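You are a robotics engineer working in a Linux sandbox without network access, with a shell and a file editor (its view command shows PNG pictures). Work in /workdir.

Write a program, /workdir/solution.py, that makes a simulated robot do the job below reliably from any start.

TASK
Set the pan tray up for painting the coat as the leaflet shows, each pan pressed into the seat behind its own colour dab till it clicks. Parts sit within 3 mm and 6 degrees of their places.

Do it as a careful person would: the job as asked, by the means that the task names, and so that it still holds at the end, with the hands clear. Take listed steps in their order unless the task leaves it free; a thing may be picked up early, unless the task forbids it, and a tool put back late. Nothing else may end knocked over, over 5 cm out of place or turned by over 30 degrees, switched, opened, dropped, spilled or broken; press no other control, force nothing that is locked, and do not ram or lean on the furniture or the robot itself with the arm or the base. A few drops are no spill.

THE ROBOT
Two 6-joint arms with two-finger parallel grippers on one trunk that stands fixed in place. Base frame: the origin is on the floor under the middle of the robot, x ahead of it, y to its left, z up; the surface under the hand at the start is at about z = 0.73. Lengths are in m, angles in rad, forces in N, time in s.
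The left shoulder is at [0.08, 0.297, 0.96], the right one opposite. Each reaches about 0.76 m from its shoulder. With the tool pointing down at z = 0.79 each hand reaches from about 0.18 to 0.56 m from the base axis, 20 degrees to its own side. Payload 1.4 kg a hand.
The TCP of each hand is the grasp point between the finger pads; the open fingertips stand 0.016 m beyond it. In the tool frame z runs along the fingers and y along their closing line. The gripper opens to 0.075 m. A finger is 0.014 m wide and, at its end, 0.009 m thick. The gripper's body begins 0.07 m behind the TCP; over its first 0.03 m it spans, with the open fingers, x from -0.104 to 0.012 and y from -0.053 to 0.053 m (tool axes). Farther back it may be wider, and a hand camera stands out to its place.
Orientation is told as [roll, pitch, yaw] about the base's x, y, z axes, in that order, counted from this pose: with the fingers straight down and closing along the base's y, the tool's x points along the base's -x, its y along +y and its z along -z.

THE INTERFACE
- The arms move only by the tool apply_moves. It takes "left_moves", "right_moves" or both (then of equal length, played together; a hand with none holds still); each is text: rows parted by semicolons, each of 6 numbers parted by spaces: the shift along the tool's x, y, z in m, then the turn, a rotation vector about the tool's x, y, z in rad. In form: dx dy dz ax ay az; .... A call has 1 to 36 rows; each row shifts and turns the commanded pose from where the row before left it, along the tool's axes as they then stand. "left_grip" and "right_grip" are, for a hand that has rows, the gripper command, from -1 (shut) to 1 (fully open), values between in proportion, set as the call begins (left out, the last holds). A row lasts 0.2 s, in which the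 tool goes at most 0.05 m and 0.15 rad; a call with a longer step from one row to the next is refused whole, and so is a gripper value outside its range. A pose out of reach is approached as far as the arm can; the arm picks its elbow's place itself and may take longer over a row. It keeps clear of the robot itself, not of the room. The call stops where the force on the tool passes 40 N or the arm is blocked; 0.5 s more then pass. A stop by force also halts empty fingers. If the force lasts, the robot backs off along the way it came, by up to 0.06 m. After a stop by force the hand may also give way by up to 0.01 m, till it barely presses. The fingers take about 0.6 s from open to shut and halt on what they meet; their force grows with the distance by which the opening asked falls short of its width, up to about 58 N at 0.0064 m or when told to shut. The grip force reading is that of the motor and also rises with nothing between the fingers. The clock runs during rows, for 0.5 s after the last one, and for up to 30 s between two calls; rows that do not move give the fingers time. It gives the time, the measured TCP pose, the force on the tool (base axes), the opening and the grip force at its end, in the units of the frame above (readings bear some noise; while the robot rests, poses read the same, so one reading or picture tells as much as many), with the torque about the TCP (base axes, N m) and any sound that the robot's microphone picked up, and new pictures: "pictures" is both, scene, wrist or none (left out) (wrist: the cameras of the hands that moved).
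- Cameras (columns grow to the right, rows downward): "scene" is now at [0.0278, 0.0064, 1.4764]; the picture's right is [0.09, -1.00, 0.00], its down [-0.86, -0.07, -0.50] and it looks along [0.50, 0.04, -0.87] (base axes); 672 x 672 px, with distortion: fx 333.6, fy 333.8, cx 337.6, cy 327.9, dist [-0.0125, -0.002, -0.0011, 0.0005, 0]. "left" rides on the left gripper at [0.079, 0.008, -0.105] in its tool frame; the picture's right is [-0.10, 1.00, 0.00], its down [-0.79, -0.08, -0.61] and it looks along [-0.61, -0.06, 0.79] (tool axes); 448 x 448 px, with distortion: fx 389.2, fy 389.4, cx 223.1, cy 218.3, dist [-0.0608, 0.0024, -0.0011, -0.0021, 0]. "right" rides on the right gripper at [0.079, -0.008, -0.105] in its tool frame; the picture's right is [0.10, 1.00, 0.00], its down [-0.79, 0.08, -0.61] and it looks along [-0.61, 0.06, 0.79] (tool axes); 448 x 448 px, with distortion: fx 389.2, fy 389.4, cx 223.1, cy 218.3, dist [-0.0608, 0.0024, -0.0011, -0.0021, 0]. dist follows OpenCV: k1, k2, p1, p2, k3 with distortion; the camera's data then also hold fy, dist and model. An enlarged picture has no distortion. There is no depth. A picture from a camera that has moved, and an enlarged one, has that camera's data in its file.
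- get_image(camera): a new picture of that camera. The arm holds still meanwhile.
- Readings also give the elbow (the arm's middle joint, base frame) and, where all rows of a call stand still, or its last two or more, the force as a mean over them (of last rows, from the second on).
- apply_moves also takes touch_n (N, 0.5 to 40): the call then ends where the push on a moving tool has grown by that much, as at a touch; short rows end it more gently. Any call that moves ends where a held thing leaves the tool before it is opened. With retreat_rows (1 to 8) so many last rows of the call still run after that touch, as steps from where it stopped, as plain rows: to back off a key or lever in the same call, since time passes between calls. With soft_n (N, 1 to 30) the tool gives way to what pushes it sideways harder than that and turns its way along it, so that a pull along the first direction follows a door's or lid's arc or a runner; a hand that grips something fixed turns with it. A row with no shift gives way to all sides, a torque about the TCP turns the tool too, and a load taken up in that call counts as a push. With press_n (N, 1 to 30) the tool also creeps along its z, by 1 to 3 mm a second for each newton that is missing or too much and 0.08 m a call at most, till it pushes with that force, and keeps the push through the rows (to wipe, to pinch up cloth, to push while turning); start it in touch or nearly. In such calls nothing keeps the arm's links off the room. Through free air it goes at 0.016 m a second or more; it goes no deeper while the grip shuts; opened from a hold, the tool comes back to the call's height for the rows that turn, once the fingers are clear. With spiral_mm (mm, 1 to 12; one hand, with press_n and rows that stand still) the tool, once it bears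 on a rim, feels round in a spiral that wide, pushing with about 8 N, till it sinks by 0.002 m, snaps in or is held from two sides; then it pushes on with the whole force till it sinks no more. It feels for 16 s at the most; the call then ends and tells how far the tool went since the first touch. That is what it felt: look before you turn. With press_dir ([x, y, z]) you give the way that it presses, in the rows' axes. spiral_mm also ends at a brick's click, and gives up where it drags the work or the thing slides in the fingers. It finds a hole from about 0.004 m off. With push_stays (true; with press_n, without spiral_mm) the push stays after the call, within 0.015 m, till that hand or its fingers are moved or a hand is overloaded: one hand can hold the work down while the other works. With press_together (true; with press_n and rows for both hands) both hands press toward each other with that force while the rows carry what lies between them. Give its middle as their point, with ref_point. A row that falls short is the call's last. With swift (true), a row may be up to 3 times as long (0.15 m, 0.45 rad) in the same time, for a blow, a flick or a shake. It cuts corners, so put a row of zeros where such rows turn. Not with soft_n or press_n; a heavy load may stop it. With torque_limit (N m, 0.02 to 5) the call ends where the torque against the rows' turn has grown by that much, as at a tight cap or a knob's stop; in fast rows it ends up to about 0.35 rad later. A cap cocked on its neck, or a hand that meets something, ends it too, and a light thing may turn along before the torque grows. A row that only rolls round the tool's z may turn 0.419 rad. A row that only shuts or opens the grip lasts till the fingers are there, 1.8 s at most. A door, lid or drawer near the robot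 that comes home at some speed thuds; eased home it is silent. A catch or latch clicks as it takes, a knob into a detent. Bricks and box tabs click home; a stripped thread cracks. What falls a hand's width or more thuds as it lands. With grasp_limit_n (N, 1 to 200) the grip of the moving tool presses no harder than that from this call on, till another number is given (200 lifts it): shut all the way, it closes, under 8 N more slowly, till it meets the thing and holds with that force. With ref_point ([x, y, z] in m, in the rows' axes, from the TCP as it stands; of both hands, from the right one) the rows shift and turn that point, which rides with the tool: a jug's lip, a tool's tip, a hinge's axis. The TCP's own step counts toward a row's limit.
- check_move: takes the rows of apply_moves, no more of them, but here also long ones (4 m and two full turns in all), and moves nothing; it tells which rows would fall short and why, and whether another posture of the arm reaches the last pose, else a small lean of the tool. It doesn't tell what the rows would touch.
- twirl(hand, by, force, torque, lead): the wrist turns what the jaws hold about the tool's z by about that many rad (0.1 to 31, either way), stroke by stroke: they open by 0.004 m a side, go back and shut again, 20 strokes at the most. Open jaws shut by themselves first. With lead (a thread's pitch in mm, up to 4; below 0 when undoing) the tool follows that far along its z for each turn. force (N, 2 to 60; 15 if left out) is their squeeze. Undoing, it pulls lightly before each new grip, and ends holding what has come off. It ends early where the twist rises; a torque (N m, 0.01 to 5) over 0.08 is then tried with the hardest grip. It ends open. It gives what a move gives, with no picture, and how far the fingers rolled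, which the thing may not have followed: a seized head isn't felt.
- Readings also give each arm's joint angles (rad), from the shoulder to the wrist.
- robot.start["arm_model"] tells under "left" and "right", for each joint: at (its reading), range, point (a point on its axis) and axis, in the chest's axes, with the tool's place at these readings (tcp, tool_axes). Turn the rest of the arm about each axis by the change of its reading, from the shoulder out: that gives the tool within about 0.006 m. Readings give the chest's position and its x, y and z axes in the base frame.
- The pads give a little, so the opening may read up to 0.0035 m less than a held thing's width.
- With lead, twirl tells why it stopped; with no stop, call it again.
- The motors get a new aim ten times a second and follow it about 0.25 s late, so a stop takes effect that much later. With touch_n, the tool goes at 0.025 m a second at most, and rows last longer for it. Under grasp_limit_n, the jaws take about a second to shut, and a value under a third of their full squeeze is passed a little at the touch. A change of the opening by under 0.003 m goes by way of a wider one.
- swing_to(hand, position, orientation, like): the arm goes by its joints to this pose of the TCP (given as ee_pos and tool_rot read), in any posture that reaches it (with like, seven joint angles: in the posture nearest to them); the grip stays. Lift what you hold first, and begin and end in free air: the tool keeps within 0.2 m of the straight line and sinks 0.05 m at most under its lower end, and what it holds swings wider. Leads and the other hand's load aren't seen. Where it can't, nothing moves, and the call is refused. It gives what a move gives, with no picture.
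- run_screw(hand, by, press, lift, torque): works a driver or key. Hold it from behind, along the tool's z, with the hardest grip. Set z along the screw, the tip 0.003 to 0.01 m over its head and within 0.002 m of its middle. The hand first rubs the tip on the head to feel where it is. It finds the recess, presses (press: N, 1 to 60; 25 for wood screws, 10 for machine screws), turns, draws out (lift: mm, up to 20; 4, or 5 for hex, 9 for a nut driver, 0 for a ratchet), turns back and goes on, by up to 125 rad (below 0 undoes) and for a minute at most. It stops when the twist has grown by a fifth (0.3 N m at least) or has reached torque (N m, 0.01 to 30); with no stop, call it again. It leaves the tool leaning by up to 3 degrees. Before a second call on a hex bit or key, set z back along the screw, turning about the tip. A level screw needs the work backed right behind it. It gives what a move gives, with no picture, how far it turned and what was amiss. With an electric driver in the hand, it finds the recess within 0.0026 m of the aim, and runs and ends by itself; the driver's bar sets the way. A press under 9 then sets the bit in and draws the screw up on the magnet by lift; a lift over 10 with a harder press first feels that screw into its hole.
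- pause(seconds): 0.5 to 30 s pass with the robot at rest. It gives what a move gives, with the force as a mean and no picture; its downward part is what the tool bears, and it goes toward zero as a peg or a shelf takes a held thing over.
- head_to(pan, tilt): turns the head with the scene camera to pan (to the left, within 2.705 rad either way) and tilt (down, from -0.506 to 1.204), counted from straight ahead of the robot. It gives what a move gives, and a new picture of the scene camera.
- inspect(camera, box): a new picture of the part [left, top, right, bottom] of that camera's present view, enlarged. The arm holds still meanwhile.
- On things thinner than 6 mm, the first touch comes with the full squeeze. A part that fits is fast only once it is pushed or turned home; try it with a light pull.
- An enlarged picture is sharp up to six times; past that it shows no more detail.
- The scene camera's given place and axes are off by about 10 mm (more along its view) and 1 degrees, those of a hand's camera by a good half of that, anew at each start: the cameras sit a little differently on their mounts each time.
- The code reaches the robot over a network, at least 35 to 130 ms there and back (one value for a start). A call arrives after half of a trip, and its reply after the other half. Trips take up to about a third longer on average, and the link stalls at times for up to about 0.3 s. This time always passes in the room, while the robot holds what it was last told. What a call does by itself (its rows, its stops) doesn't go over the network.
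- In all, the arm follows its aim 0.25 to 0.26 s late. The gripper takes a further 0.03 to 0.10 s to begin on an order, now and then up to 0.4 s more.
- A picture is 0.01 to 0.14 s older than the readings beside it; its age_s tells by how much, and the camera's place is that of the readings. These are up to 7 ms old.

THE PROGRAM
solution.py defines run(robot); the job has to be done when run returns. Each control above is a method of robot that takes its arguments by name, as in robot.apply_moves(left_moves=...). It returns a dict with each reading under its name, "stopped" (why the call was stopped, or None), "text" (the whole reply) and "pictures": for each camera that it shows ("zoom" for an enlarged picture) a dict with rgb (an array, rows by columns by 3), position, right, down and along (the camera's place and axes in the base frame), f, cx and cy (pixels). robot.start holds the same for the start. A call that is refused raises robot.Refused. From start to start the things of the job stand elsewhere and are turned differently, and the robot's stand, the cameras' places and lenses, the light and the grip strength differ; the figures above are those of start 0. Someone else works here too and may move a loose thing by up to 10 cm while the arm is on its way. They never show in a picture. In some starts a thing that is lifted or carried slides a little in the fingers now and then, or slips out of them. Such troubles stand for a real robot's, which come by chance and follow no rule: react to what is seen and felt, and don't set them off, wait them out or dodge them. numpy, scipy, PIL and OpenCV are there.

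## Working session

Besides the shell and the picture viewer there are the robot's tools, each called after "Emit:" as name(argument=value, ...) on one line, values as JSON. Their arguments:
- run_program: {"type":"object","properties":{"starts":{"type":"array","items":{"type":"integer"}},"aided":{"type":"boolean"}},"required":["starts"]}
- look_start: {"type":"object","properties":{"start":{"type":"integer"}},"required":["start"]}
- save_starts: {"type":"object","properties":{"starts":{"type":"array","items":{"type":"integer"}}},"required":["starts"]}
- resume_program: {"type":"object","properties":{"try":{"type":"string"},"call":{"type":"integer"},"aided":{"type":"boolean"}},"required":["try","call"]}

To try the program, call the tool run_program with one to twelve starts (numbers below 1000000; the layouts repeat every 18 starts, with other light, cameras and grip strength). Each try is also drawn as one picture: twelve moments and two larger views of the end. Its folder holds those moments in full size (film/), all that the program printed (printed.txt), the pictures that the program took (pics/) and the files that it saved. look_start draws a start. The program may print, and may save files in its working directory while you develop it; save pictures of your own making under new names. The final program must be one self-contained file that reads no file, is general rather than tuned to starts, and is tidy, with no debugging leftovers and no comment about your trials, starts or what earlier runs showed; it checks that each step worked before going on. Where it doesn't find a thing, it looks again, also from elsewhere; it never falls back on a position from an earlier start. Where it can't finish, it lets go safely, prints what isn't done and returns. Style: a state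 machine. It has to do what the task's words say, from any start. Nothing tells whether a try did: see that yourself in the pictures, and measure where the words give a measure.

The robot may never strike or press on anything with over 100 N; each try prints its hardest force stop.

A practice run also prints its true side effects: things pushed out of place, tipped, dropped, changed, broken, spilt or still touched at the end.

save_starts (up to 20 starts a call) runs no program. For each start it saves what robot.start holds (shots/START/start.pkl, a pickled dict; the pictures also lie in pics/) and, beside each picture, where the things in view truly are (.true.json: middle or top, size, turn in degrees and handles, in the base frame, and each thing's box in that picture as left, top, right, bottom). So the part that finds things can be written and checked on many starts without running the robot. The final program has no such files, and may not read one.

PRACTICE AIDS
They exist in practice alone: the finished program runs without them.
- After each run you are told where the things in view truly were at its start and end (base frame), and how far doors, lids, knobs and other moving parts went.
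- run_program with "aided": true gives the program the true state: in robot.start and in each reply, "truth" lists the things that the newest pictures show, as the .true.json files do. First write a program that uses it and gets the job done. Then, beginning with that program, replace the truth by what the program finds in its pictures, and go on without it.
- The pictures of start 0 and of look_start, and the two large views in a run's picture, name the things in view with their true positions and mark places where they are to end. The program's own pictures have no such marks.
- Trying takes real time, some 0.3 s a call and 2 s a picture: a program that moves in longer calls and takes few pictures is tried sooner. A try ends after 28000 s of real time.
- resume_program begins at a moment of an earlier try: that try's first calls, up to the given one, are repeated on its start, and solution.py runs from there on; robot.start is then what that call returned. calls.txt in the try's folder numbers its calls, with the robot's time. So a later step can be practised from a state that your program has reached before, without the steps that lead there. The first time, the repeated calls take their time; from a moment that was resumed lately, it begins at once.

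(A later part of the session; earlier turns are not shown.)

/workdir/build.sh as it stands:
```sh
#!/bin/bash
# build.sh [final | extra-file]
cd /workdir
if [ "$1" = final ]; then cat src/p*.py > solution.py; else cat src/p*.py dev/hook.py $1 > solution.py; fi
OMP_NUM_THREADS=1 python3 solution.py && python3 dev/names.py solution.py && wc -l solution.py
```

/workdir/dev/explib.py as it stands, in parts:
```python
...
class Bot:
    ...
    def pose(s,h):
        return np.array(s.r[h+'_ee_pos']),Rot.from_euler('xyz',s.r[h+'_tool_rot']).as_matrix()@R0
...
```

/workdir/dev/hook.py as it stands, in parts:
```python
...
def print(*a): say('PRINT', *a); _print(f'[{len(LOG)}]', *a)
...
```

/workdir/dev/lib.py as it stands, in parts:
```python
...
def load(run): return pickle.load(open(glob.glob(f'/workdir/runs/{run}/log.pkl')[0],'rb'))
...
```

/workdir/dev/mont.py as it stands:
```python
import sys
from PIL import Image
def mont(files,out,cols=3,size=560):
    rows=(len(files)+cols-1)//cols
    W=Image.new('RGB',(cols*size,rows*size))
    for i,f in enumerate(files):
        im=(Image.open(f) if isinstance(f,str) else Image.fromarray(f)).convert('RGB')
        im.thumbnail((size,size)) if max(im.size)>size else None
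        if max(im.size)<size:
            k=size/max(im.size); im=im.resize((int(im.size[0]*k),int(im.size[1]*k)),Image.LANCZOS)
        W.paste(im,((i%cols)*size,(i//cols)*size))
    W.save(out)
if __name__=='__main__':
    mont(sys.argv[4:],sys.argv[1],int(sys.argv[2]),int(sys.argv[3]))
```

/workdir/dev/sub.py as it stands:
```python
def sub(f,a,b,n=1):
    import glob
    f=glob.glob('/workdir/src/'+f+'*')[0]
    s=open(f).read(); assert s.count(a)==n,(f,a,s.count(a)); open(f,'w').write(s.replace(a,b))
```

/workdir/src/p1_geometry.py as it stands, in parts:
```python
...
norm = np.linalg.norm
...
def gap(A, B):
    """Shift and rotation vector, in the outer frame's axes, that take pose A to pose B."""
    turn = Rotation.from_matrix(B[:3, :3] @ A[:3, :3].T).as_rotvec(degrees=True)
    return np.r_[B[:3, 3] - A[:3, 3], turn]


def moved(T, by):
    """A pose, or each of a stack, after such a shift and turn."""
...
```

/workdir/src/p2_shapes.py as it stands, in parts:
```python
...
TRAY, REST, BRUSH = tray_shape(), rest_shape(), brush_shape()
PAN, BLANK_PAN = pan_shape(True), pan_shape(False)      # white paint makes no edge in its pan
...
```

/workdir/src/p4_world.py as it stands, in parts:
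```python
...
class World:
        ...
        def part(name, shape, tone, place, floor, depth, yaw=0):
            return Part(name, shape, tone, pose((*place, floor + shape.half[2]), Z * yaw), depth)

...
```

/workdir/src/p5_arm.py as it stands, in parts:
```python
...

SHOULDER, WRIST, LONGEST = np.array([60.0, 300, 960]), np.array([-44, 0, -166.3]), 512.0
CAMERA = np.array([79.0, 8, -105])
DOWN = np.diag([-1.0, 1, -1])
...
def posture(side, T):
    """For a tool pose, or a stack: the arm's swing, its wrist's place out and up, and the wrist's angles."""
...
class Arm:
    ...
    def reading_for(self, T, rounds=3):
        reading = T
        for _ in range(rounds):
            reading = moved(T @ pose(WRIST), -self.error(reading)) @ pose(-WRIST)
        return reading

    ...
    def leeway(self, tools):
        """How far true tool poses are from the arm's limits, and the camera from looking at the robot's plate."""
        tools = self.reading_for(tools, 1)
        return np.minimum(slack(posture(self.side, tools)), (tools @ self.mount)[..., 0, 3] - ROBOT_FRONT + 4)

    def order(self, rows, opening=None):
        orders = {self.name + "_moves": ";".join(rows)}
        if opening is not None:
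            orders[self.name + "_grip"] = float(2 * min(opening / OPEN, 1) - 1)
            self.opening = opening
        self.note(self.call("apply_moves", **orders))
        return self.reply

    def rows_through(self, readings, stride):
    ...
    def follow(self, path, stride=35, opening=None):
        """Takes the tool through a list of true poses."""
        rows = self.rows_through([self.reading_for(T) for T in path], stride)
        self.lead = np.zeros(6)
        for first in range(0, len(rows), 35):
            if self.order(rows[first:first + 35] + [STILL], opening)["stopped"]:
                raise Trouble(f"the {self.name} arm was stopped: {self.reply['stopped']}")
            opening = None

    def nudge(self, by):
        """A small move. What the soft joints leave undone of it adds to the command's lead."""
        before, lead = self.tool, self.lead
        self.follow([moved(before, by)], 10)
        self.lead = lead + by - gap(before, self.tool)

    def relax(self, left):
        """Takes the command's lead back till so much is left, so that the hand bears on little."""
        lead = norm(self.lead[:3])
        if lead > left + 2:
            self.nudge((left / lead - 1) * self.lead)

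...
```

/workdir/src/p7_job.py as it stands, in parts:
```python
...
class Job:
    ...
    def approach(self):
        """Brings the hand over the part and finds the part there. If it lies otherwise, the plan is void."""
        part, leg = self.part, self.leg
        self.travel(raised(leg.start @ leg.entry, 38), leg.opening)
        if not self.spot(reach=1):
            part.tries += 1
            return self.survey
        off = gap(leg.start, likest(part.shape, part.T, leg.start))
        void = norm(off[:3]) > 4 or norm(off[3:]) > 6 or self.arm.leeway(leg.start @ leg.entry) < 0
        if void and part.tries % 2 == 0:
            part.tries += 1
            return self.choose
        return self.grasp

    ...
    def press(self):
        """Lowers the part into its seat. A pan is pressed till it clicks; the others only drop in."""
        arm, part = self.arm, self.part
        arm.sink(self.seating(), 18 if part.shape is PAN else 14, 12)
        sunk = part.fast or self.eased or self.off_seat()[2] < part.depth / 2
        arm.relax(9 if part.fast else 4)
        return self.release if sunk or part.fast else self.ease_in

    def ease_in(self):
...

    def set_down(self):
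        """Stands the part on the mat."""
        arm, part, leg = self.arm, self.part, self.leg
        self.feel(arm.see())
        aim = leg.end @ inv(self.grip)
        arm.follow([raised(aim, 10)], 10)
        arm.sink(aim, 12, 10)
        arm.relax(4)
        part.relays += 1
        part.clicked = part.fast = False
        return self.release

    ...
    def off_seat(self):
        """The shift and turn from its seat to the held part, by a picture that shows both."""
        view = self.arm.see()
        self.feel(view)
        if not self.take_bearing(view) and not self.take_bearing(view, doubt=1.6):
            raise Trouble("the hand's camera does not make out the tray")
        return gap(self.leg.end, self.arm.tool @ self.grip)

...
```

```bash
cd /workdir/dev; cat > t65.py <<'EOF'
from lib import *
def rd(r,n):
    return pose(1000*np.array(r[n+'_ee_pos']),Rotation.from_euler('xyz',r[n+'_tool_rot']).as_matrix()@DOWN)
def walk(run):
    D=load(run);cmd={};prev=None
    for k,(n,a,r) in enumerate(D['log']):
        if n!='apply_moves': continue
        arm='left' if 'left_moves' in a else 'right';side=1 if arm=='left' else -1
        if arm not in cmd:
            cmd[arm]=rd(r,arm); continue
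        for row in a[arm+'_moves'].split(';'):
            v=np.array(row.split(),float);cmd[arm]=cmd[arm]@pose(v[:3]*1000,np.degrees(v[3:]))
        T=rd(r,arm);pc,pm=posture(side,cmd[arm]),posture(side,T)
        yield k+1,arm,np.hypot(*pc[1:3]),np.hypot(*pm[1:3]),gap(T,cmd[arm]),r[arm+'_joint angles'][3],norm(r[arm+'_contact_force']),r['stopped'],[l for l in r['text'].split('\n') if 'short' in l]
        if r['stopped']: cmd[arm]=T
if __name__=='__main__':
    run=sys.argv[1]
    for x in walk(run):
        if int(sys.argv[2])<=x[0]<=int(sys.argv[3]): print(x[0],x[1],f'cmd {x[2]:.1f} meas {x[3]:.1f}',x[4].round(1),x[5],round(x[6]),bool(x[7]),x[8])
EOF
export OMP_NUM_THREADS=1; python3 t65.py 027_start107 143 186; python3 t65.py 020_start5 364 380
```

```text
144 right cmd 392.8 meas 395.0 [-2.8 -1.5 -8.  -0.4  0.2  0.4] 1.639 1 False []
146 right cmd 389.2 meas 391.9 [-2.4 -2.1 -8.6 -0.4  0.1  0.1] 1.658 0 False []
148 right cmd 386.4 meas 390.1 [-2.5 -2.8 -8.  -0.2  0.2 -0.1] 1.67 2 False []
149 right cmd 385.5 meas 388.0 [-2.1 -3.  -7.1 -0.4  0.3 -0.2] 1.681 1 False []
150 right cmd 385.5 meas 388.0 [-2.  -3.1 -6.9 -0.4  0.3 -0.2] 1.681 1 False []
151 right cmd 388.8 meas 390.2 [-0.7 -0.3 -0.8  0.1 -0.2  0.2] 1.667 2 False []
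153 right cmd 486.0 meas 487.5 [-2.6 -1.5 -8.1 -0.6  0.4 -0.1] 0.913 5 False []
155 right cmd 483.2 meas 485.6 [ -1.8  -3.6 -10.4  -0.7   0.2  -0.1] 0.932 4 False []
156 right cmd 482.2 meas 483.8 [-0.7 -2.4 -5.5 -0.6 -0.1  0. ] 0.958 6 False []
157 right cmd 482.5 meas 485.0 [-2.  -3.  -6.7 -0.8 -0.  -0. ] 0.941 9 False []
159 right cmd 482.9 meas 485.4 [-2.7 -2.1 -8.  -0.9 -0.   0.2] 0.937 5 False []
160 right cmd 483.1 meas 485.3 [-2.1 -1.4 -6.4 -0.5 -0.1  0.3] 0.935 8 False []
161 right cmd 483.0 meas 485.1 [-2.4 -1.5 -7.2 -0.7 -0.   0.2] 0.939 3 False []
162 right cmd 483.0 meas 485.2 [-2.4 -1.6 -9.  -0.8 -0.   0.2] 0.937 5 False []
163 right cmd 483.0 meas 485.1 [ -2.5  -1.6 -10.8  -0.9   0.    0.2] 0.939 4 False []
164 right cmd 482.9 meas 485.6 [ -2.4  -1.6 -12.4  -0.7   0.    0.2] 0.93 2 False []
165 right cmd 482.6 meas 485.6 [ -2.4  -1.6 -14.1  -0.6   0.    0.2] 0.932 3 False []
166 right cmd 482.3 meas 485.6 [ -2.4  -1.8 -15.9  -0.5   0.    0.3] 0.93 4 False []
167 right cmd 482.0 meas 485.8 [ -2.7  -1.7 -18.   -0.5   0.    0.2] 0.93 5 False []
168 right cmd 481.4 meas 485.0 [ -2.9  -1.9 -20.9  -0.5   0.2   0.3] 0.939 6 False []
169 right cmd 481.3 meas 485.0 [ -3.1  -2.  -23.4  -0.5   0.3   0.3] 0.939 8 False []
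170 right cmd 481.2 meas 485.0 [ -3.6  -1.8 -26.2  -0.5   0.4   0.3] 0.941 8 False []
172 right cmd 483.2 meas 485.2 [ -3.1  -1.2 -13.   -0.7   0.3   0. ] 0.941 3 False []
173 right cmd 483.2 meas 485.2 [ -3.1  -1.2 -13.   -0.7   0.3   0. ] 0.941 3 False []
174 right cmd 488.8 meas 490.8 [-1.6 -0.   1.5 -0.1 -0.3  0. ] 0.873 5 False []
175 right cmd 490.5 meas 491.9 [-0.4  0.1  2.1 -0.1 -0.4 -0. ] 0.857 1 False []
177 right cmd 509.6 meas 509.7 [ 3.9  2.2  3.   0.1 -1.4  0.1] 0.553 6 False []
179 right cmd 513.9 meas 513.3 [ -3.5   0.9 -10.2  -0.7   0.9   0.2] 0.445 38 False []
180 right cmd 514.7 meas 512.7 [-4.4  5.6 -8.3  0.2  1.2  0.2] 0.466 1 True []
181 right cmd 518.5 meas 511.6 [ 4.9  2.2 17.4  0.5 -0.2 -0.2] 0.522 9 True ["right hand out of reach, approached as far as the arm can: row 4 (row 4: the arm can't take that pose from this posture; short by 0.008 m and 0.0 rad)"]
182 right cmd 518.3 meas 512.5 [ 0.  -0.7 32.3  0.3 -0.  -0. ] 0.485 7 True []
183 right cmd 519.0 meas 512.0 [ 5.4  3.6 34.8  0.8 -1.4  0. ] 0.501 2 True ["right hand out of reach, approached as far as the arm can: row 4 (row 4: the arm can't take that pose from this posture; short by 0.008 m and 0.0 rad)"]
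184 right cmd 518.4 meas 512.2 [ 6.4  4.1 50.4  1.5 -2.1 -0.1] 0.489 5 True []
185 right cmd 517.4 meas 512.9 [-13.   -7.7  21.   -2.    3.1   0.2] 0.464 3 True []
186 right cmd 518.7 meas 512.6 [10.8  6.6 38.1  1.8 -2.5  0.1] 0.471 2 True []
364 right cmd 509.6 meas 509.7 [ 1.8 -3.9 -4.1 -0.4 -0.1 -0.5] 0.569 6 False []
366 right cmd 513.5 meas 512.9 [ -1.2  -3.5 -10.3  -0.7   0.8  -0.5] 0.461 4 False []
367 right cmd 514.4 meas 514.8 [ 1.7 -2.8 -0.8 -0.3 -0.3 -0.5] 0.38 6 False []
368 right cmd 513.6 meas 512.4 [ 0.9 -3.3 -1.7 -0.5  0.2 -0.3] 0.48 7 False []
370 right cmd 517.1 meas 516.3 [ -1.4  -3.8 -10.5  -0.8   0.8  -0.2] 0.307 2 False []
371 right cmd 517.3 meas 515.4 [ 0.9 -3.1 -3.2 -0.6  0.3 -0.1] 0.349 2 False []
372 right cmd 518.2 meas 516.1 [ -4.4  -5.4 -13.9  -1.2   1.9  -0.2] 0.307 3 False []
373 right cmd 518.3 meas 516.0 [ 2.  -3.6 -8.1 -0.6  0.4 -0.3] 0.284 2 False ["right hand out of reach, approached as far as the arm can: row 2 (row 2: the arm can't take that pose from this posture; short by 0.004 m and 0.017 rad)"]
374 right cmd 518.7 meas 516.1 [ -6.2  -7.2 -17.4  -1.3   2.6  -0.3] 0.262 2 False []
375 right cmd 518.8 meas 516.0 [ -3.5  -6.1 -12.3  -1.1   1.9  -0.1] 0.257 3 False []
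376 right cmd 519.1 meas 516.3 [ -5.8  -6.1 -16.4  -1.4   2.4  -0.1] 0.281 3 False []
377 right cmd 519.1 meas 516.2 [ -6.4  -6.7 -22.9  -1.6   2.7  -0. ] 0.283 4 False []
378 right cmd 516.8 meas 514.3 [ 6.4 -0.8 -1.6 -0.2 -0.8 -0.3] 0.412 8 False []
379 right cmd 517.7 meas 515.1 [ 2.2 -3.1 -7.8 -0.5  0.5 -0.4] 0.361 6 False []
380 right cmd 335.5 meas 334.8 [-0.7  1.4  1.  -0.7  1.  -0.5] 1.97 1 False []
```

```bash
cd /workdir; awk -F'[][ ]' '$2>=586 && $2<=651' runs/027_start104/trace.txt | cut -c1-190 | grep -v spot; awk -F'[][ ]' '$2>=596 && $2<=630' runs/027_start108/trace.txt | cut -c1-190| grep -v spot; grep -h "== .*brush at" runs/027_*/trace.txt | cut -c1-150
```

```text
[586 t840.2]   bearing 0.90 d [-0.5  0.6 -1.8 -0.   0.  -0.1] 
[586 t840.2]   check 0.85 off [ 0.6  0.5 -0.  -0.   0.  -0.1] home True
[586 t840.2] == yellow brush at [ 370. -171.  751.] tilt 1: right c3.3 w10/24 lean 9,14 slack 54,44 
[588 t846.2]   bearing stands 0.82 d [-0.8  1.8 -0.1  0.2  0.3  0.2] 
[590 t848.6]   bearing stands 0.82 d [-0.1 -0.3  0.3  0.1 -0.2 -0. ] 
[596 t855.1]   feel 0.88 w 8.5 grip-plan [-0.2  0.1  0.1 -0.   0.  -0.1]
[598 t859.9]   feel 0.91 w 8.5 grip-plan [-0.3  0.   0.2  0.  -0.1  0. ]
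[598 t859.9]   bearing 0.88 d [ 1.3 -0.9  2.1 -0.   0.2 -0. ] off [ 2.7 -1.9 28.5  0.6 -0.   0.3] lead [0. 0. 0.]
[602 t864.0]   feel 0.91 w 8.5 grip-plan [-0.2  0.1  0.2  0.  -0.3 -0. ]
[602 t864.0]   bearing 0.86 d [ 0.1 -0.3 -0.6 -0.2  0.1  0. ] off [-0.2 -0.4  8.4 -0.4  0.  -0.3] lead [ 0.6 -1.5  0.9]
[613 t876.1]   sink 11 miss [ 0.8  0.1 -0.3] lead [ -1.7  -1.3 -14.3] Fz 5.1
[614 t876.1]   feel 0.88 w 8.5 grip-plan [-0.1  0.1  0.2  0.  -0.1  0.1]
[614 t876.1]   bearing 0.86 d [-0.3  0.4  0.7 -0.  -0.4  0.1] off [ 0.7  0.4  0.3 -0.2  0.  -0.1] lead [ -1.7  -1.3 -14.3]
[615 t878.6]   pressed: clicked False eased False
[618 t881.3]   bearing 0.90 d [ 0.1  0.2 -1.6 -0.   0.2 -0.1] 
[618 t881.3] PRINT yellow brush: it does not sit in its seat
[618 t881.3]   check 0.93 off [-0.2  2.6 -0.   0.  -0.  -0.2] home False
[619 t889.9] == yellow brush at [360. 108. 770.] tilt 10: left c2.9 w10/24 lean 0,0 slack 48,48 
[621 t894.7]   bearing 0.96 d [ 0.7  0.2 -0.9 -0.1 -0.7  0. ] 
[624 t897.4]   bearing 0.95 d [ 0.1 -0.2  0.3 -0.2  0.1 -0.1] 
[629 t902.3]   feel 0.90 w 8.3 grip-plan [-0.4 -0.4  0.8  0.  -0.1 -0.4]
[631 t903.9]   feel 0.89 w 8.3 grip-plan [-0.4 -0.4  0.8  0.  -0.2 -0.4]
[631 t903.9]   bearing 0.94 d [ 0.   0.4 -0.2  0.1  0.1  0.1] off [-0.3  0.5 24.  -0.1  0.  -0.1] lead [0. 0. 0.]
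[634 t906.4]   feel 0.91 w 8.3 grip-plan [-0.4 -0.4  0.8  0.  -0.2 -0.3]
[634 t906.4]   bearing 0.94 d [-0.  -0.2 -0.3  0.2 -0.2  0.1] off [-0.4  0.  10.5 -0.2  0.  -0.1] lead [-1.5  0.7 -4.1]
[645 t917.5]   sink 11 miss [ 0.5 -0.4 -1.8] lead [ -2.8   2.1 -15.8] Fz 7.1
[646 t917.5]   feel 0.81 w 8.3 grip-plan [-0.4 -0.4  0.8 -0.  -0.3  0. ]
[646 t917.5]   bearing 0.91 d [-0.3 -0.5  0.6 -0.2 -0.2 -0.1] off [ 0.1 -0.9 -1.3 -0.2  0.  -0.4] lead [ -2.8   2.1 -15.8]
[647 t919.2]   pressed: clicked False eased False
[650 t921.9]   bearing 0.94 d [ 0.5  0.4 -0.2 -0.1  0.3  0. ] 
[650 t921.9]   check 0.92 off [ 0.3 -0.4  0.  -0.   0.  -0.4] home True
[650 t921.9]   choose
[604 t926.1]   feel 0.65 w 8.4 grip-plan [ 0.6  0.2 -0.6  0.  -2.3 -0.2]
[606 t931.5]   feel 0.86 w 8.4 grip-plan [ 0.6  0.1 -0.5  0.  -2.4 -0.2]
[606 t931.5]   bearing 0.88 d [-0.4 -4.9 -1.7 -0.7  0.1  0.1] off [ 0.1 -3.4 24.4 -0.5 -0.   0.6] lead [0. 0. 0.]
[610 t936.5]   feel 0.79 w 8.4 grip-plan [ 0.5 -0.1 -0.5  0.  -2.3 -0. ]
[610 t936.5]   bearing 0.87 d [ 0.7 -0.7  0.1 -0.1 -0.   0. ] off [ 0.  -1.4  9.4 -0.2 -0.  -0.3] lead [0.8 2.6 1.9]
[622 t950.3]   sink 12 miss [1.2 1.1 1.2] lead [ -2.9  -4.5 -15.8] Fz 4.7
[623 t950.3]   feel 0.76 w 8.4 grip-plan [ 0.5  0.  -0.5  0.  -2.3 -0. ]
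[623 t950.3]   bearing 0.83 d [-1.2  1.   0.5  0.3 -0.   0.2] off [-0.1  2.2  1.7  0.6  0.   0.1] lead [ -2.9  -4.5 -15.8]
[624 t954.0]   pressed: clicked False eased False
[628 t958.1]   bearing 0.88 d [ 0.4 -0.1 -0.8 -0.2  0.2 -0.1] 
[628 t958.1] PRINT blue brush: it does not sit in its seat
[628 t958.1]   check 0.77 off [ 0.5  2.5 -0.  -0.  -0.   0.3] home False
[629 t967.4] == blue brush at [388.  66. 770.] tilt 10: left c2.1 w10/24 lean 0,0 slack 41,40 
[664 t971.8] == blue brush at [ 370. -268.  751.] tilt 0: right c2.6 w10/24 lean 0,10 slack 42,36 
[701 t1023.5] == blue brush at [444.  10. 770.] tilt 10: left c2.6 w10/24 lean 10,10 slack 39,39 
[734 t1067.2] == yellow brush at [ 429. -268.  751.] tilt 1: right c2.6 w10/24 lean 1,10 slack 40,40 
[561 t800.2] == blue brush at [ 401. -229.  751.] tilt 1: right c4.8 w10/24 lean 11,22 slack 41,51 
[596 t848.9] == blue brush at [477.  49. 770.] tilt 20: left c2.6 w10/24 lean 10,10 slack 40,40 
[632 t895.1] == yellow brush at [ 461. -229.  751.] tilt 0: right c4.6 w10/24 lean 10,22 slack 39,58 
[665 t940.5] == yellow brush at [449.  49. 770.] tilt 20: left c3.7 w10/24 lean 0,0 slack 29,28 
[586 t828.8] == blue brush at [ 219. -222.  751.] tilt 0: right c3.7 w10/24 lean 20,0 slack 38,34 
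[622 t878.5] == yellow brush at [ 279. -222.  751.] tilt 1: right c2.3 w10/24 lean 1,0 slack 33,38 
[659 t928.7] == yellow brush at [266.  56. 770.] tilt 0: left c3.8 w10/24 lean 0,0 slack 52,52 
[465 t750.0] == blue brush at [ 280. -160.  751.] tilt 0: right c3.0 w10/24 lean 10,10 slack 35,27 
[467 t758.0] == blue brush at [ 279. -164.  751.] tilt 0: right c3.0 w10/24 lean 10,10 slack 34,27 
[502 t800.1] == yellow brush at [ 339. -160.  751.] tilt 0: right c2.7 w10/24 lean 0,10 slack 54,27 
[504 t805.1] == yellow brush at [ 339. -164.  751.] tilt 0: right c2.7 w10/24 lean 0,10 slack 53,27 
[538 t850.9] == yellow brush at [321. 111. 770.] tilt 10: left c2.9 w10/24 lean 0,0 slack 52,52 
[554 t799.2] == blue brush at [ 310. -170.  751.] tilt 1: right c3.5 w10/24 lean 9,14 slack 40,33 
[586 t840.2] == yellow brush at [ 370. -171.  751.] tilt 1: right c3.3 w10/24 lean 9,14 slack 54,44 
[619 t889.9] == yellow brush at [360. 108. 770.] tilt 10: left c2.9 w10/24 lean 0,0 slack 48,48 
[567 t866.9] == blue brush at [ 437. -213.  751.] tilt 1: right c4.6 w10/24 lean 9,22 slack 44,14 
[601 t910.8] == yellow brush at [ 497. -213.  751.] tilt 1: right c3.7 w10/24 lean 9,14 slack 42,2 
[637 t965.9] == yellow brush at [486.  64. 770.] tilt 10: left c3.8 w10/24 lean 10,10 slack 41,40 
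[596 t821.5] == blue brush at [ 318. -275.  751.] tilt 1: right c2.4 w10/24 lean 1,0 slack 37,30 
[628 t864.6] == yellow brush at [ 378. -276.  751.] tilt 1: right c2.2 w10/24 lean 1,0 slack 41,35 
[677 t993.5] == blue brush at [ 325. -268.  751.] tilt 1: right c2.2 w10/24 lean 1,0 slack 38,29 
[712 t1044.7] == yellow brush at [ 385. -268.  751.] tilt 1: right c2.2 w10/24 lean 1,0 slack 41,34 
[586 t901.3] == blue brush at [ 320. -215.  751.] tilt 1: right c2.6 w10/24 lean 1,10 slack 42,33 
[588 t905.9] == blue brush at [ 318. -211.  751.] tilt 1: right c2.6 w10/24 lean 1,10 slack 42,33 
[629 t967.4] == blue brush at [388.  66. 770.] tilt 10: left c2.1 w10/24 lean 0,0 slack 41,40 
[663 t1013.6] == yellow brush at [ 380. -213.  751.] tilt 1: right c2.6 w10/24 lean 1,10 slack 49,37 
[665 t1018.0] == yellow brush at [ 378. -209.  751.] tilt 1: right c2.6 w10/24 lean 1,10 slack 50,37 
[522 t797.8] == blue brush at [ 303. -177.  751.] tilt 1: right c3.5 w10/24 lean 9,14 slack 38,43 
[555 t839.3] == yellow brush at [ 363. -179.  751.] tilt 1: right c3.3 w10/24 lean 9,14 slack 52,47 
```

```bash
cd /workdir/dev; cat > t66.py <<'EOF'
from t65 import *
for run,a in (('027_start104',613),('027_start102',653),('027_start103',532),('027_start105',631),('027_start101',659),('027_start106',655)):
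    D=load(run);ref=None;print(run)
    for k in range(a-1,a+5):
        n,ar,r=D['log'][k]
        if n!='apply_moves': print('   ',k+1,n); continue
        arm='left' if 'left_moves' in ar else 'right';T=rd(r,arm)
        ref=T if ref is None else ref
        print('   ',k+1,gap(ref,T).round(1),r[arm+'_width'],r[arm+'_contact_force'])
EOF
OMP_NUM_THREADS=1 python3 t66.py
```

```text
027_start104
    613 [0. 0. 0. 0. 0. 0.] 0.0085 [-1.9, -2.8, 5.1]
    614 get_image
    615 [ 0.4  2.1  3.1  0.3 -0.2 -0.2] 0.0085 [0.2, 0.9, 0.7]
    616 [ 0.6  2.5 -0.5  0.1 -0.1 -0.2] 0.0225 [0.2, 0.2, 0.7]
    617 [ 0.7  2.  28.5 -0.4  0.1 -0.4] 0.0225 [1.0, 0.8, -0.4]
    618 get_image
027_start102
    653 [0. 0. 0. 0. 0. 0.] 0.0083 [0.2, 0.2, 5.7]
    654 get_image
    655 [-0.6  0.9  1.2 -0.   0.1  0.1] 0.0083 [2.4, 5.3, 1.5]
    656 [-0.7  0.   0.3 -0.2  0.2  0. ] 0.0225 [-1.3, -0.8, 0.8]
    657 [-0.9 -0.1 27.3 -0.7  0.5  0.2] 0.0225 [0.7, 1.3, -0.3]
    658 get_image
027_start103
    532 get_image
    533 [0. 0. 0. 0. 0. 0.] 0.0083 [0.6, 1.2, 1.5]
    534 [ 0.3  0.1 -0.1  0.1  0.   0. ] 0.0224 [1.1, 1.9, 0.9]
    535 [ 0.3 -1.9 25.  -0.5  0.   0. ] 0.0224 [1.8, 4.5, 1.1]
    536 [-1.2 -2.8 29.  -0.7  0.1  0.1] 0.0224 [1.5, 0.9, -1.2]
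    537 get_image
027_start105
    631 [0. 0. 0. 0. 0. 0.] 0.0085 [0.9, 0.6, 5.3]
    632 get_image
    633 [-0.5  0.7  1.3 -0.5  0.3 -0.1] 0.0085 [1.8, 2.3, 0.2]
    634 [-0.2  0.  -1.4 -0.4  0.2 -0.1] 0.0223 [1.1, 0.5, 1.0]
    635 [-0.2 -0.6 26.7 -1.   0.5 -0.3] 0.0223 [-0.4, 0.0, -0.4]
    636 get_image
027_start101
    659 get_image
    660 [0. 0. 0. 0. 0. 0.] 0.0082 [-2.6, -1.6, 1.8]
    661 [ 0.2  0.1 -2.4  0.3 -0.3  0.1] 0.0227 [-0.2, -0.5, 0.6]
    662 [-0.3 -0.4 23.1 -0.5  0.2  0. ] 0.0227 [-0.4, -0.5, 0.1]
    663 [-0.3 -0.8 27.9 -0.7  0.3  0.1] 0.0227 [0.0, -0.7, -0.5]
    664 get_image
027_start106
    655 [0. 0. 0. 0. 0. 0.] 0.0085 [0.4, 0.0, 6.2]
    656 get_image
    657 [-0.2  0.   0.6  0.   0.   0. ] 0.0085 [-0.3, 0.4, 1.9]
    658 [-0.3 -0.5 -2.2 -0.2  0.2 -0. ] 0.0222 [-1.0, 0.0, 0.8]
    659 [-0.9 -1.5 24.6 -0.5  0.5  0.1] 0.0222 [-0.2, 1.0, -1.1]
    660 get_image
```

```bash
cd /workdir; awk -F'[][ ]' '$2>=362 && $2<=400' runs/027_start101/trace.txt | cut -c1-190 ; echo; awk -F'[][ ]' '$2>=283 && $2<=312' runs/027_start108/trace.txt | cut -c1-190; grep -h "heard" runs/027_*/trace.txt | grep -v "heard: snap$" | cut -c1-220 | head -20
```

```text
[363 t495.0]   bearing 0.94 d [-0.8 -1.1 -0.7 -0.   0.1 -0. ] 
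[363 t495.0]   check 0.83 off [-0.1 -0.3 -1.4  0.7 -0.1  0. ] home True
[364 t503.4] == back dipper at [333. -77. 750.] tilt 23: right c13.8 w38/52 lean 19,30 slack 24,41 
[366 t508.8]   spot 0.93 d [ 7.5 -4.2  2.  -0.  -0.   0. ] err [-22.9  -6.1   0.6  -1.1  -2.    2.6]
[366 t508.8] == back dipper at [333. -77. 750.] tilt 15: right c14.1 w38/52 lean 23,30 slack 20,41 
[368 t511.2]   spot 0.88 d [-0.4  2.2  0.   0.   0.   0. ] err [-23.2  -3.9   0.6  -1.1  -2.    2.6]
[370 t512.5]   spot 0.88 d [ 0.2 -0.1 -0.   0.   0.   0. ] err [-23.   -4.    0.6  -1.1  -2.    2.6]
[375 t518.1]   feel 0.83 w 37.2 grip-plan [-0.6  0.2  0.9  0.2 -1.4 -0.1]
[376 t521.9]   MOVE {} F [5.0, 1.0, -0.3] w 0.0001 stopped in row 16 (right hand): the held thing left the tool; the commanded pose is now the measured one 
[376 t521.9] PRINT back dipper: the right arm was stopped: stopped in row 16 (right hand): the held thing left the tool; the commanded pose is now the measured one
[376 t521.9]   recover
[379 t527.9] survey tray [526.48  22.51] missing [] doubted []
[379 t527.9] == back dipper at [471. -72. 769.] tilt 0: right c14.7 w38/52 lean 30,30 slack 65,41 
[381 t550.2]   bearing 0.85 d [-1.7 -2.8  0.1 -0.7  0.4 -1.3] 
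[381 t550.2]   spot 0.62 d [-1.7 -2.8  0.1 -0.7  0.4 -1.3] err [-30.   -2.   -1.   -1.8  -1.5   1.4]
[381 t550.2] == back dipper at [471. -69. 770.] tilt 9: right c14.9 w38/52 lean 30,30 slack 19,41 
[383 t559.1]   bearing 0.92 d [-3.5  4.5 -0.1 -0.1 -0.9 -1. ] 
[383 t559.1]   spot 0.92 d [-3.5  4.5 -0.1 -0.1 -0.9 -1. ] err [-30.5   0.3   0.3  -1.2  -2.8   1.6]
[385 t561.9]   bearing 0.93 d [ 0.3 -0.2 -0.   0.1  0.1 -0.1] 
[385 t561.9]   spot 0.82 d [ 0.3 -0.2 -0.   0.1  0.1 -0.1] err [-30.1  -0.1   0.2  -1.1  -2.8   1.6]
[392 t570.0]   feel 0.84 w 37.5 grip-plan [-0.4  0.2  0.2  0.2  1.8 -0.1]
[394 t575.0]   feel 0.86 w 37.5 grip-plan [-0.5  0.2 -0.5  0.2  0.7 -0.1]
[394 t575.0]   bearing 0.94 d [ 0.8 -3.5  0.4 -0.8  0.  -1.4] off [ 0.9 -4.3 29.1  0.  -1.4  0. ] lead [0. 0. 0.]
[399 t580.4]   feel 0.82 w 37.5 grip-plan [-0.4  0.2 -0.8  0.2  0.5 -0.1]
[399 t580.4]   bearing 0.90 d [-0.1  0.9 -0.1  0.  -0.1  0. ] off [-1.   0.7  6.6 -0.2  0.  -0. ] lead [-1.1  0.7  4.7]

[284 t454.8]   spot 0.97 d [ 0.2  0.6 -0.4 -0.1 -0.1 -0. ] err [-27.1  17.8   0.2  -1.4  -2.2   2.8]
[290 t460.4]   feel 0.81 w 32.8 grip-plan [ 1.2 -0.3 -0.6  0.2  1.   0.2]
[291 t462.9]   MOVE {} F [-0.5, -0.1, 0.9] w 0.0 stopped in row 8 (left hand): the held thing left the tool; the commanded pose is now the measured one 
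[291 t462.9] PRINT pan 4 of the front row: the left arm was stopped: stopped in row 8 (left hand): the held thing left the tool; the commanded pose is now the measured one
[291 t462.9]   recover
[294 t467.8] survey tray [435.94  40.67] missing [] doubted []
[294 t467.8] == pan 4 of the front row at [525. 346. 745.] tilt 0: left c4.6 w34/48 lean 10,10 slack 35,41 
[296 t487.9]   spot 1.00 d [-0.3  2.3 -0.  -0.1 -0.  -0. ] err [-27.5  20.3   0.2  -1.5  -2.2   2.8]
[298 t489.8]   spot 0.99 d [ 0.5 -1.   0.3 -0.  -0.1 -0. ] err [-27.1  19.4   0.5  -1.5  -2.2   2.8]
[306 t497.2]   feel 0.80 w 32.4 grip-plan [ 0.3 -0.3  1.5  0.2  2.  -0.7]
[309 t509.5]   feel 0.82 w 32.4 grip-plan [ 0.3 -0.3  1.6  0.2  1.7 -0.7]
[309 t509.5]   bearing 0.88 d [ 0.3 -1.7  0.8  0.1  0.1 -0.1] off [ 2.9  0.8 27.5 -0.2 -0.5  0.2] lead [0. 0. 0.]
[311 t511.9]   feel 0.78 w 32.4 grip-plan [ 0.4 -0.3  1.5  0.2  1.9 -0.7]
[311 t511.9]   bearing 0.88 d [ 0.2  0.5  0.1 -0.  -0.  -0. ] off [-0.6  0.3  9.9  0.4 -0.  -0.1] lead [1.1 0.5 0.6]
[277 t412.5]   MOVE {'left_grip': 0.22666666666666657} F [0.8, -0.2, 1.6] w 0.0465  heard: pop
[257 t371.1]   MOVE {'left_grip': -0.264} F [-1.5, 1.3, 0.4] w 0.0275  heard: pop
[181 t294.2]   MOVE {} F [7.6, 5.4, -0.3] w 0.0477 stopped in row 5 (right hand): the force on the tool passed its limit at 40 N (the readings are from after the heard: snap | stops so far: 2, the hardest at 40 N
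[261 t416.1]   MOVE {} F [8.9, 4.6, 0.4] w 0.0325  heard: snap | stops so far: 26, the hardest at 40 N
[295 t457.7]   MOVE {} F [4.2, -1.9, 3.8] w 0.0226  heard: snap | stops so far: 26, the hardest at 40 N
[326 t496.2]   MOVE {} F [2.8, -1.6, 2.4] w 0.0327  heard: snap | stops so far: 26, the hardest at 40 N
[349 t527.2]   MOVE {} F [-4.5, 4.7, 4.4] w 0.0326  heard: snap | stops so far: 26, the hardest at 40 N
[435 t640.4]   MOVE {} F [-3.6, 1.8, 1.4] w 0.0327  heard: snap | stops so far: 26, the hardest at 40 N
[497 t724.5]   MOVE {} F [2.3, -2.1, 3.0] w 0.0326  heard: snap | stops so far: 26, the hardest at 40 N
[168 t285.3]   MOVE {'right_grip': -0.264} F [1.2, 0.8, 1.7] w 0.0277  heard: pop
[144 t245.9]   MOVE {'left_grip': -0.264} F [0.0, -0.3, 1.7] w 0.0276  heard: pop
```

```bash
cd /workdir/dev; cp -r ../src /tmp/src_027; python3 - <<'EOF'
from sub import sub
sub('p5', "np.array([-44, 0, -166.3]), 512.0", "np.array([-44, 0, -166.3]), 508.0")
sub('p5', """    def order(self, rows, opening=None):""", """    def within_reach(self, T):
        \"\"\"A tool pose, drawn in so far that the elbow stays bent: a straight arm misreads its force.\"\"\"
        swing, out, up = posture(self.side, self.reading_for(T))[:3]
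        excess = max(out - np.sqrt((LONGEST + 2) ** 2 - up ** 2), 0)
        return pose(-excess * np.array([np.cos(swing), np.sin(swing), 0])) @ T

    def order(self, rows, opening=None):""")
sub('p5', """        rows = self.rows_through([self.reading_for(T) for T in path], stride)
""", """        rows = self.rows_through([self.reading_for(self.within_reach(T)) for T in path], stride)
""")
sub('p5', """        before, lead = self.tool, self.lead
        self.follow([moved(before, by)], 10)
        self.lead = lead + by - gap(before, self.tool)
""", """        aim, lead = self.within_reach(moved(self.tool, by)), self.lead
        self.follow([aim], 10)
        self.lead = lead + gap(self.tool, aim)
""")
sub('p7', """        void = norm(off[:3]) > 4 or norm(off[3:]) > 6 or self.arm.leeway(leg.start @ leg.entry) < 0
        if void and part.tries % 2 == 0:
""", """        otherwise = norm(off[:3]) > 4 or norm(off[3:]) > 6
        if otherwise and part.tries % 2 == 0 or self.arm.leeway(leg.start @ leg.entry) < 0:
""")
sub('p7', """        sunk = part.fast or self.eased or self.off_seat()[2] < part.depth / 2
        arm.relax(9 if part.fast else 4)
        return self.release if sunk or part.fast else self.ease_in
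""", """        sunk = part.fast or self.eased or self.off_seat()[2] < (0.8 if part.shape is PAN else 2.8)
        arm.relax(9 if part.fast else 4)
        if not (sunk or part.fast):
            return self.ease_in
        return self.centre if part.shape is BRUSH else self.release
""")
sub('p7', """    def set_down(self):""", """    def centre(self):
        \"\"\"Slides a brush along in its notches, by pictures, till its middle is at its place.\"\"\"
        along = self.leg.end[:3, 0]
        for _ in range(6):
            off = self.off_seat()[:3] @ along
            if abs(off) < 0.8:
                break
            self.arm.nudge(np.r_[-along * np.clip(off, -1.5, 1.5), 0, 0, 0])
        return self.release

    def set_down(self):""")
EOF
cd ..; ./build.sh; cd dev; OMP_NUM_THREADS=1 python3 t5.py 0 1 2 3 4 5 6 7 8 > /tmp/t5a.txt 2>&1 & OMP_NUM_THREADS=1 python3 t5.py 9 10 11 12 13 14 15 16 17 > /tmp/t5b.txt 2>&1; wait; cat /tmp/t5a.txt /tmp/t5b.txt | grep -v "^  t" | cut -c1-170 | grep "^L\|NONE\|^   1[0-5]"
```

```text
1965 solution.py
L 0 [450.  30.]
   10: [r c16.8 w38/52 lean 40 slack 11,53 via [300.  30.]] [r c2.3 w38/52 lean 0 slack 44,19] t3
L 1 [550.  30.]
   10: [r c14.4 w38/52 lean 30 slack 71,12] t0
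   11: [r c22.8 w4/26 lean 40 slack 20,36 via [400.  10.]] [r c5.3 w38/52 lean 20 slack 65,21] t3
   13: [l c25.3 w8/19 lean 51 slack 17,39] t7
L 2 [500. 130.]
   10: [r c14.9 w38/52 lean 0 slack 36,43 via [350.  10.]] [l c10.2 w38/52 lean 30 slack 58,41] t2
   13: [r c19.4 w8/22 lean 45 slack 10,58 via [350. 170.]] [l c0.9 w8/22 lean 0 slack 55,40] t1
L 3 [550.  80.]
   10: [r c19.5 w38/52 lean 40 slack 57,32] t0
   11: [r c20.4 w38/52 lean 40 slack 14,79] t1
   13: [r c5.8 w8/22 lean 0 slack 18,30 via [400.   0.]] [l c1.3 w8/22 lean 0 slack 37,26] t1
L 4 [550. -20.]
   11: [r c16.7 w38/52 lean 40 slack 23,59 via [400.   0.]] [r c3.9 w38/52 lean 10 slack 35,15] t2
L 5 [550.  80.]
   10: [l c17.7 w38/52 lean 24 slack 22,16] t1
   11: [r c29.9 w4/26 lean 45 slack 17,39 via [400.   0.]] [r c10.2 w38/52 lean 30 slack 67,43] t3
   13: [r c14.7 w54/68 lean 38 slack 20,44 via [400. 160.]] [l c1.2 w8/22 lean 0 slack 46,26] t2
L 6 [500.  80.]
   13: [r c7.0 w8/22 lean 20 slack 20,55 via [350.  80.]] [l c1.0 w8/22 lean 0 slack 51,37] t3
L 7 [400.  30.]
L 8 [450. -20.]
L 9 [450.  80.]
   11: [r c12.7 w38/52 lean 30 slack 9,73] t2
   13: [r c5.0 w8/22 lean 0 slack 40,44 via [300.   0.]] [l c0.9 w8/22 lean 0 slack 48,45] t3
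L 10 [500. -20.]
   11: [r c14.9 w38/52 lean 34 slack 15,46 via [350.   0.]] [r c1.4 w38/52 lean 0 slack 43,28] t3
   13: [r c26.5 w8/26 lean 48 slack 15,58 via [365. 160.]] [l c1.2 w8/22 lean 0 slack 54,26] t6
L 11 [550.  30.]
   10: [r c13.4 w38/52 lean 24 slack 24,11] t0
   13: [r c9.7 w8/22 lean 20 slack 9,28 via [400.  10.]] [l c2.0 w8/22 lean 10 slack 49,40] t1
L 12 [350.  30.]
L 13 [400.  80.]
   11: [r c11.3 w38/52 lean 22 slack 42,33 via [ 400. -120.]] [r c1.2 w38/52 lean 0 slack 48,37] t4
L 14 [450.  80.]
   11: [r c16.0 w38/52 lean 40 slack 13,46 via [300. -20.]] [r c1.4 w38/52 lean 0 slack 50,28] t4
   13: [r c6.9 w8/22 lean 20 slack 23,52 via [300.  80.]] [l c0.9 w8/22 lean 0 slack 54,45] t2
L 15 [550.  30.]
   10: [r c30.5 w4/28 lean 34 slack 22,35 via [400. -10.]] [r c14.4 w38/52 lean 30 slack 65,12] t5
L 16 [450. -20.]
L 17 [450. -20.]
   12: [r c14.0 w52/66 lean 30 slack 14,54] t2
```

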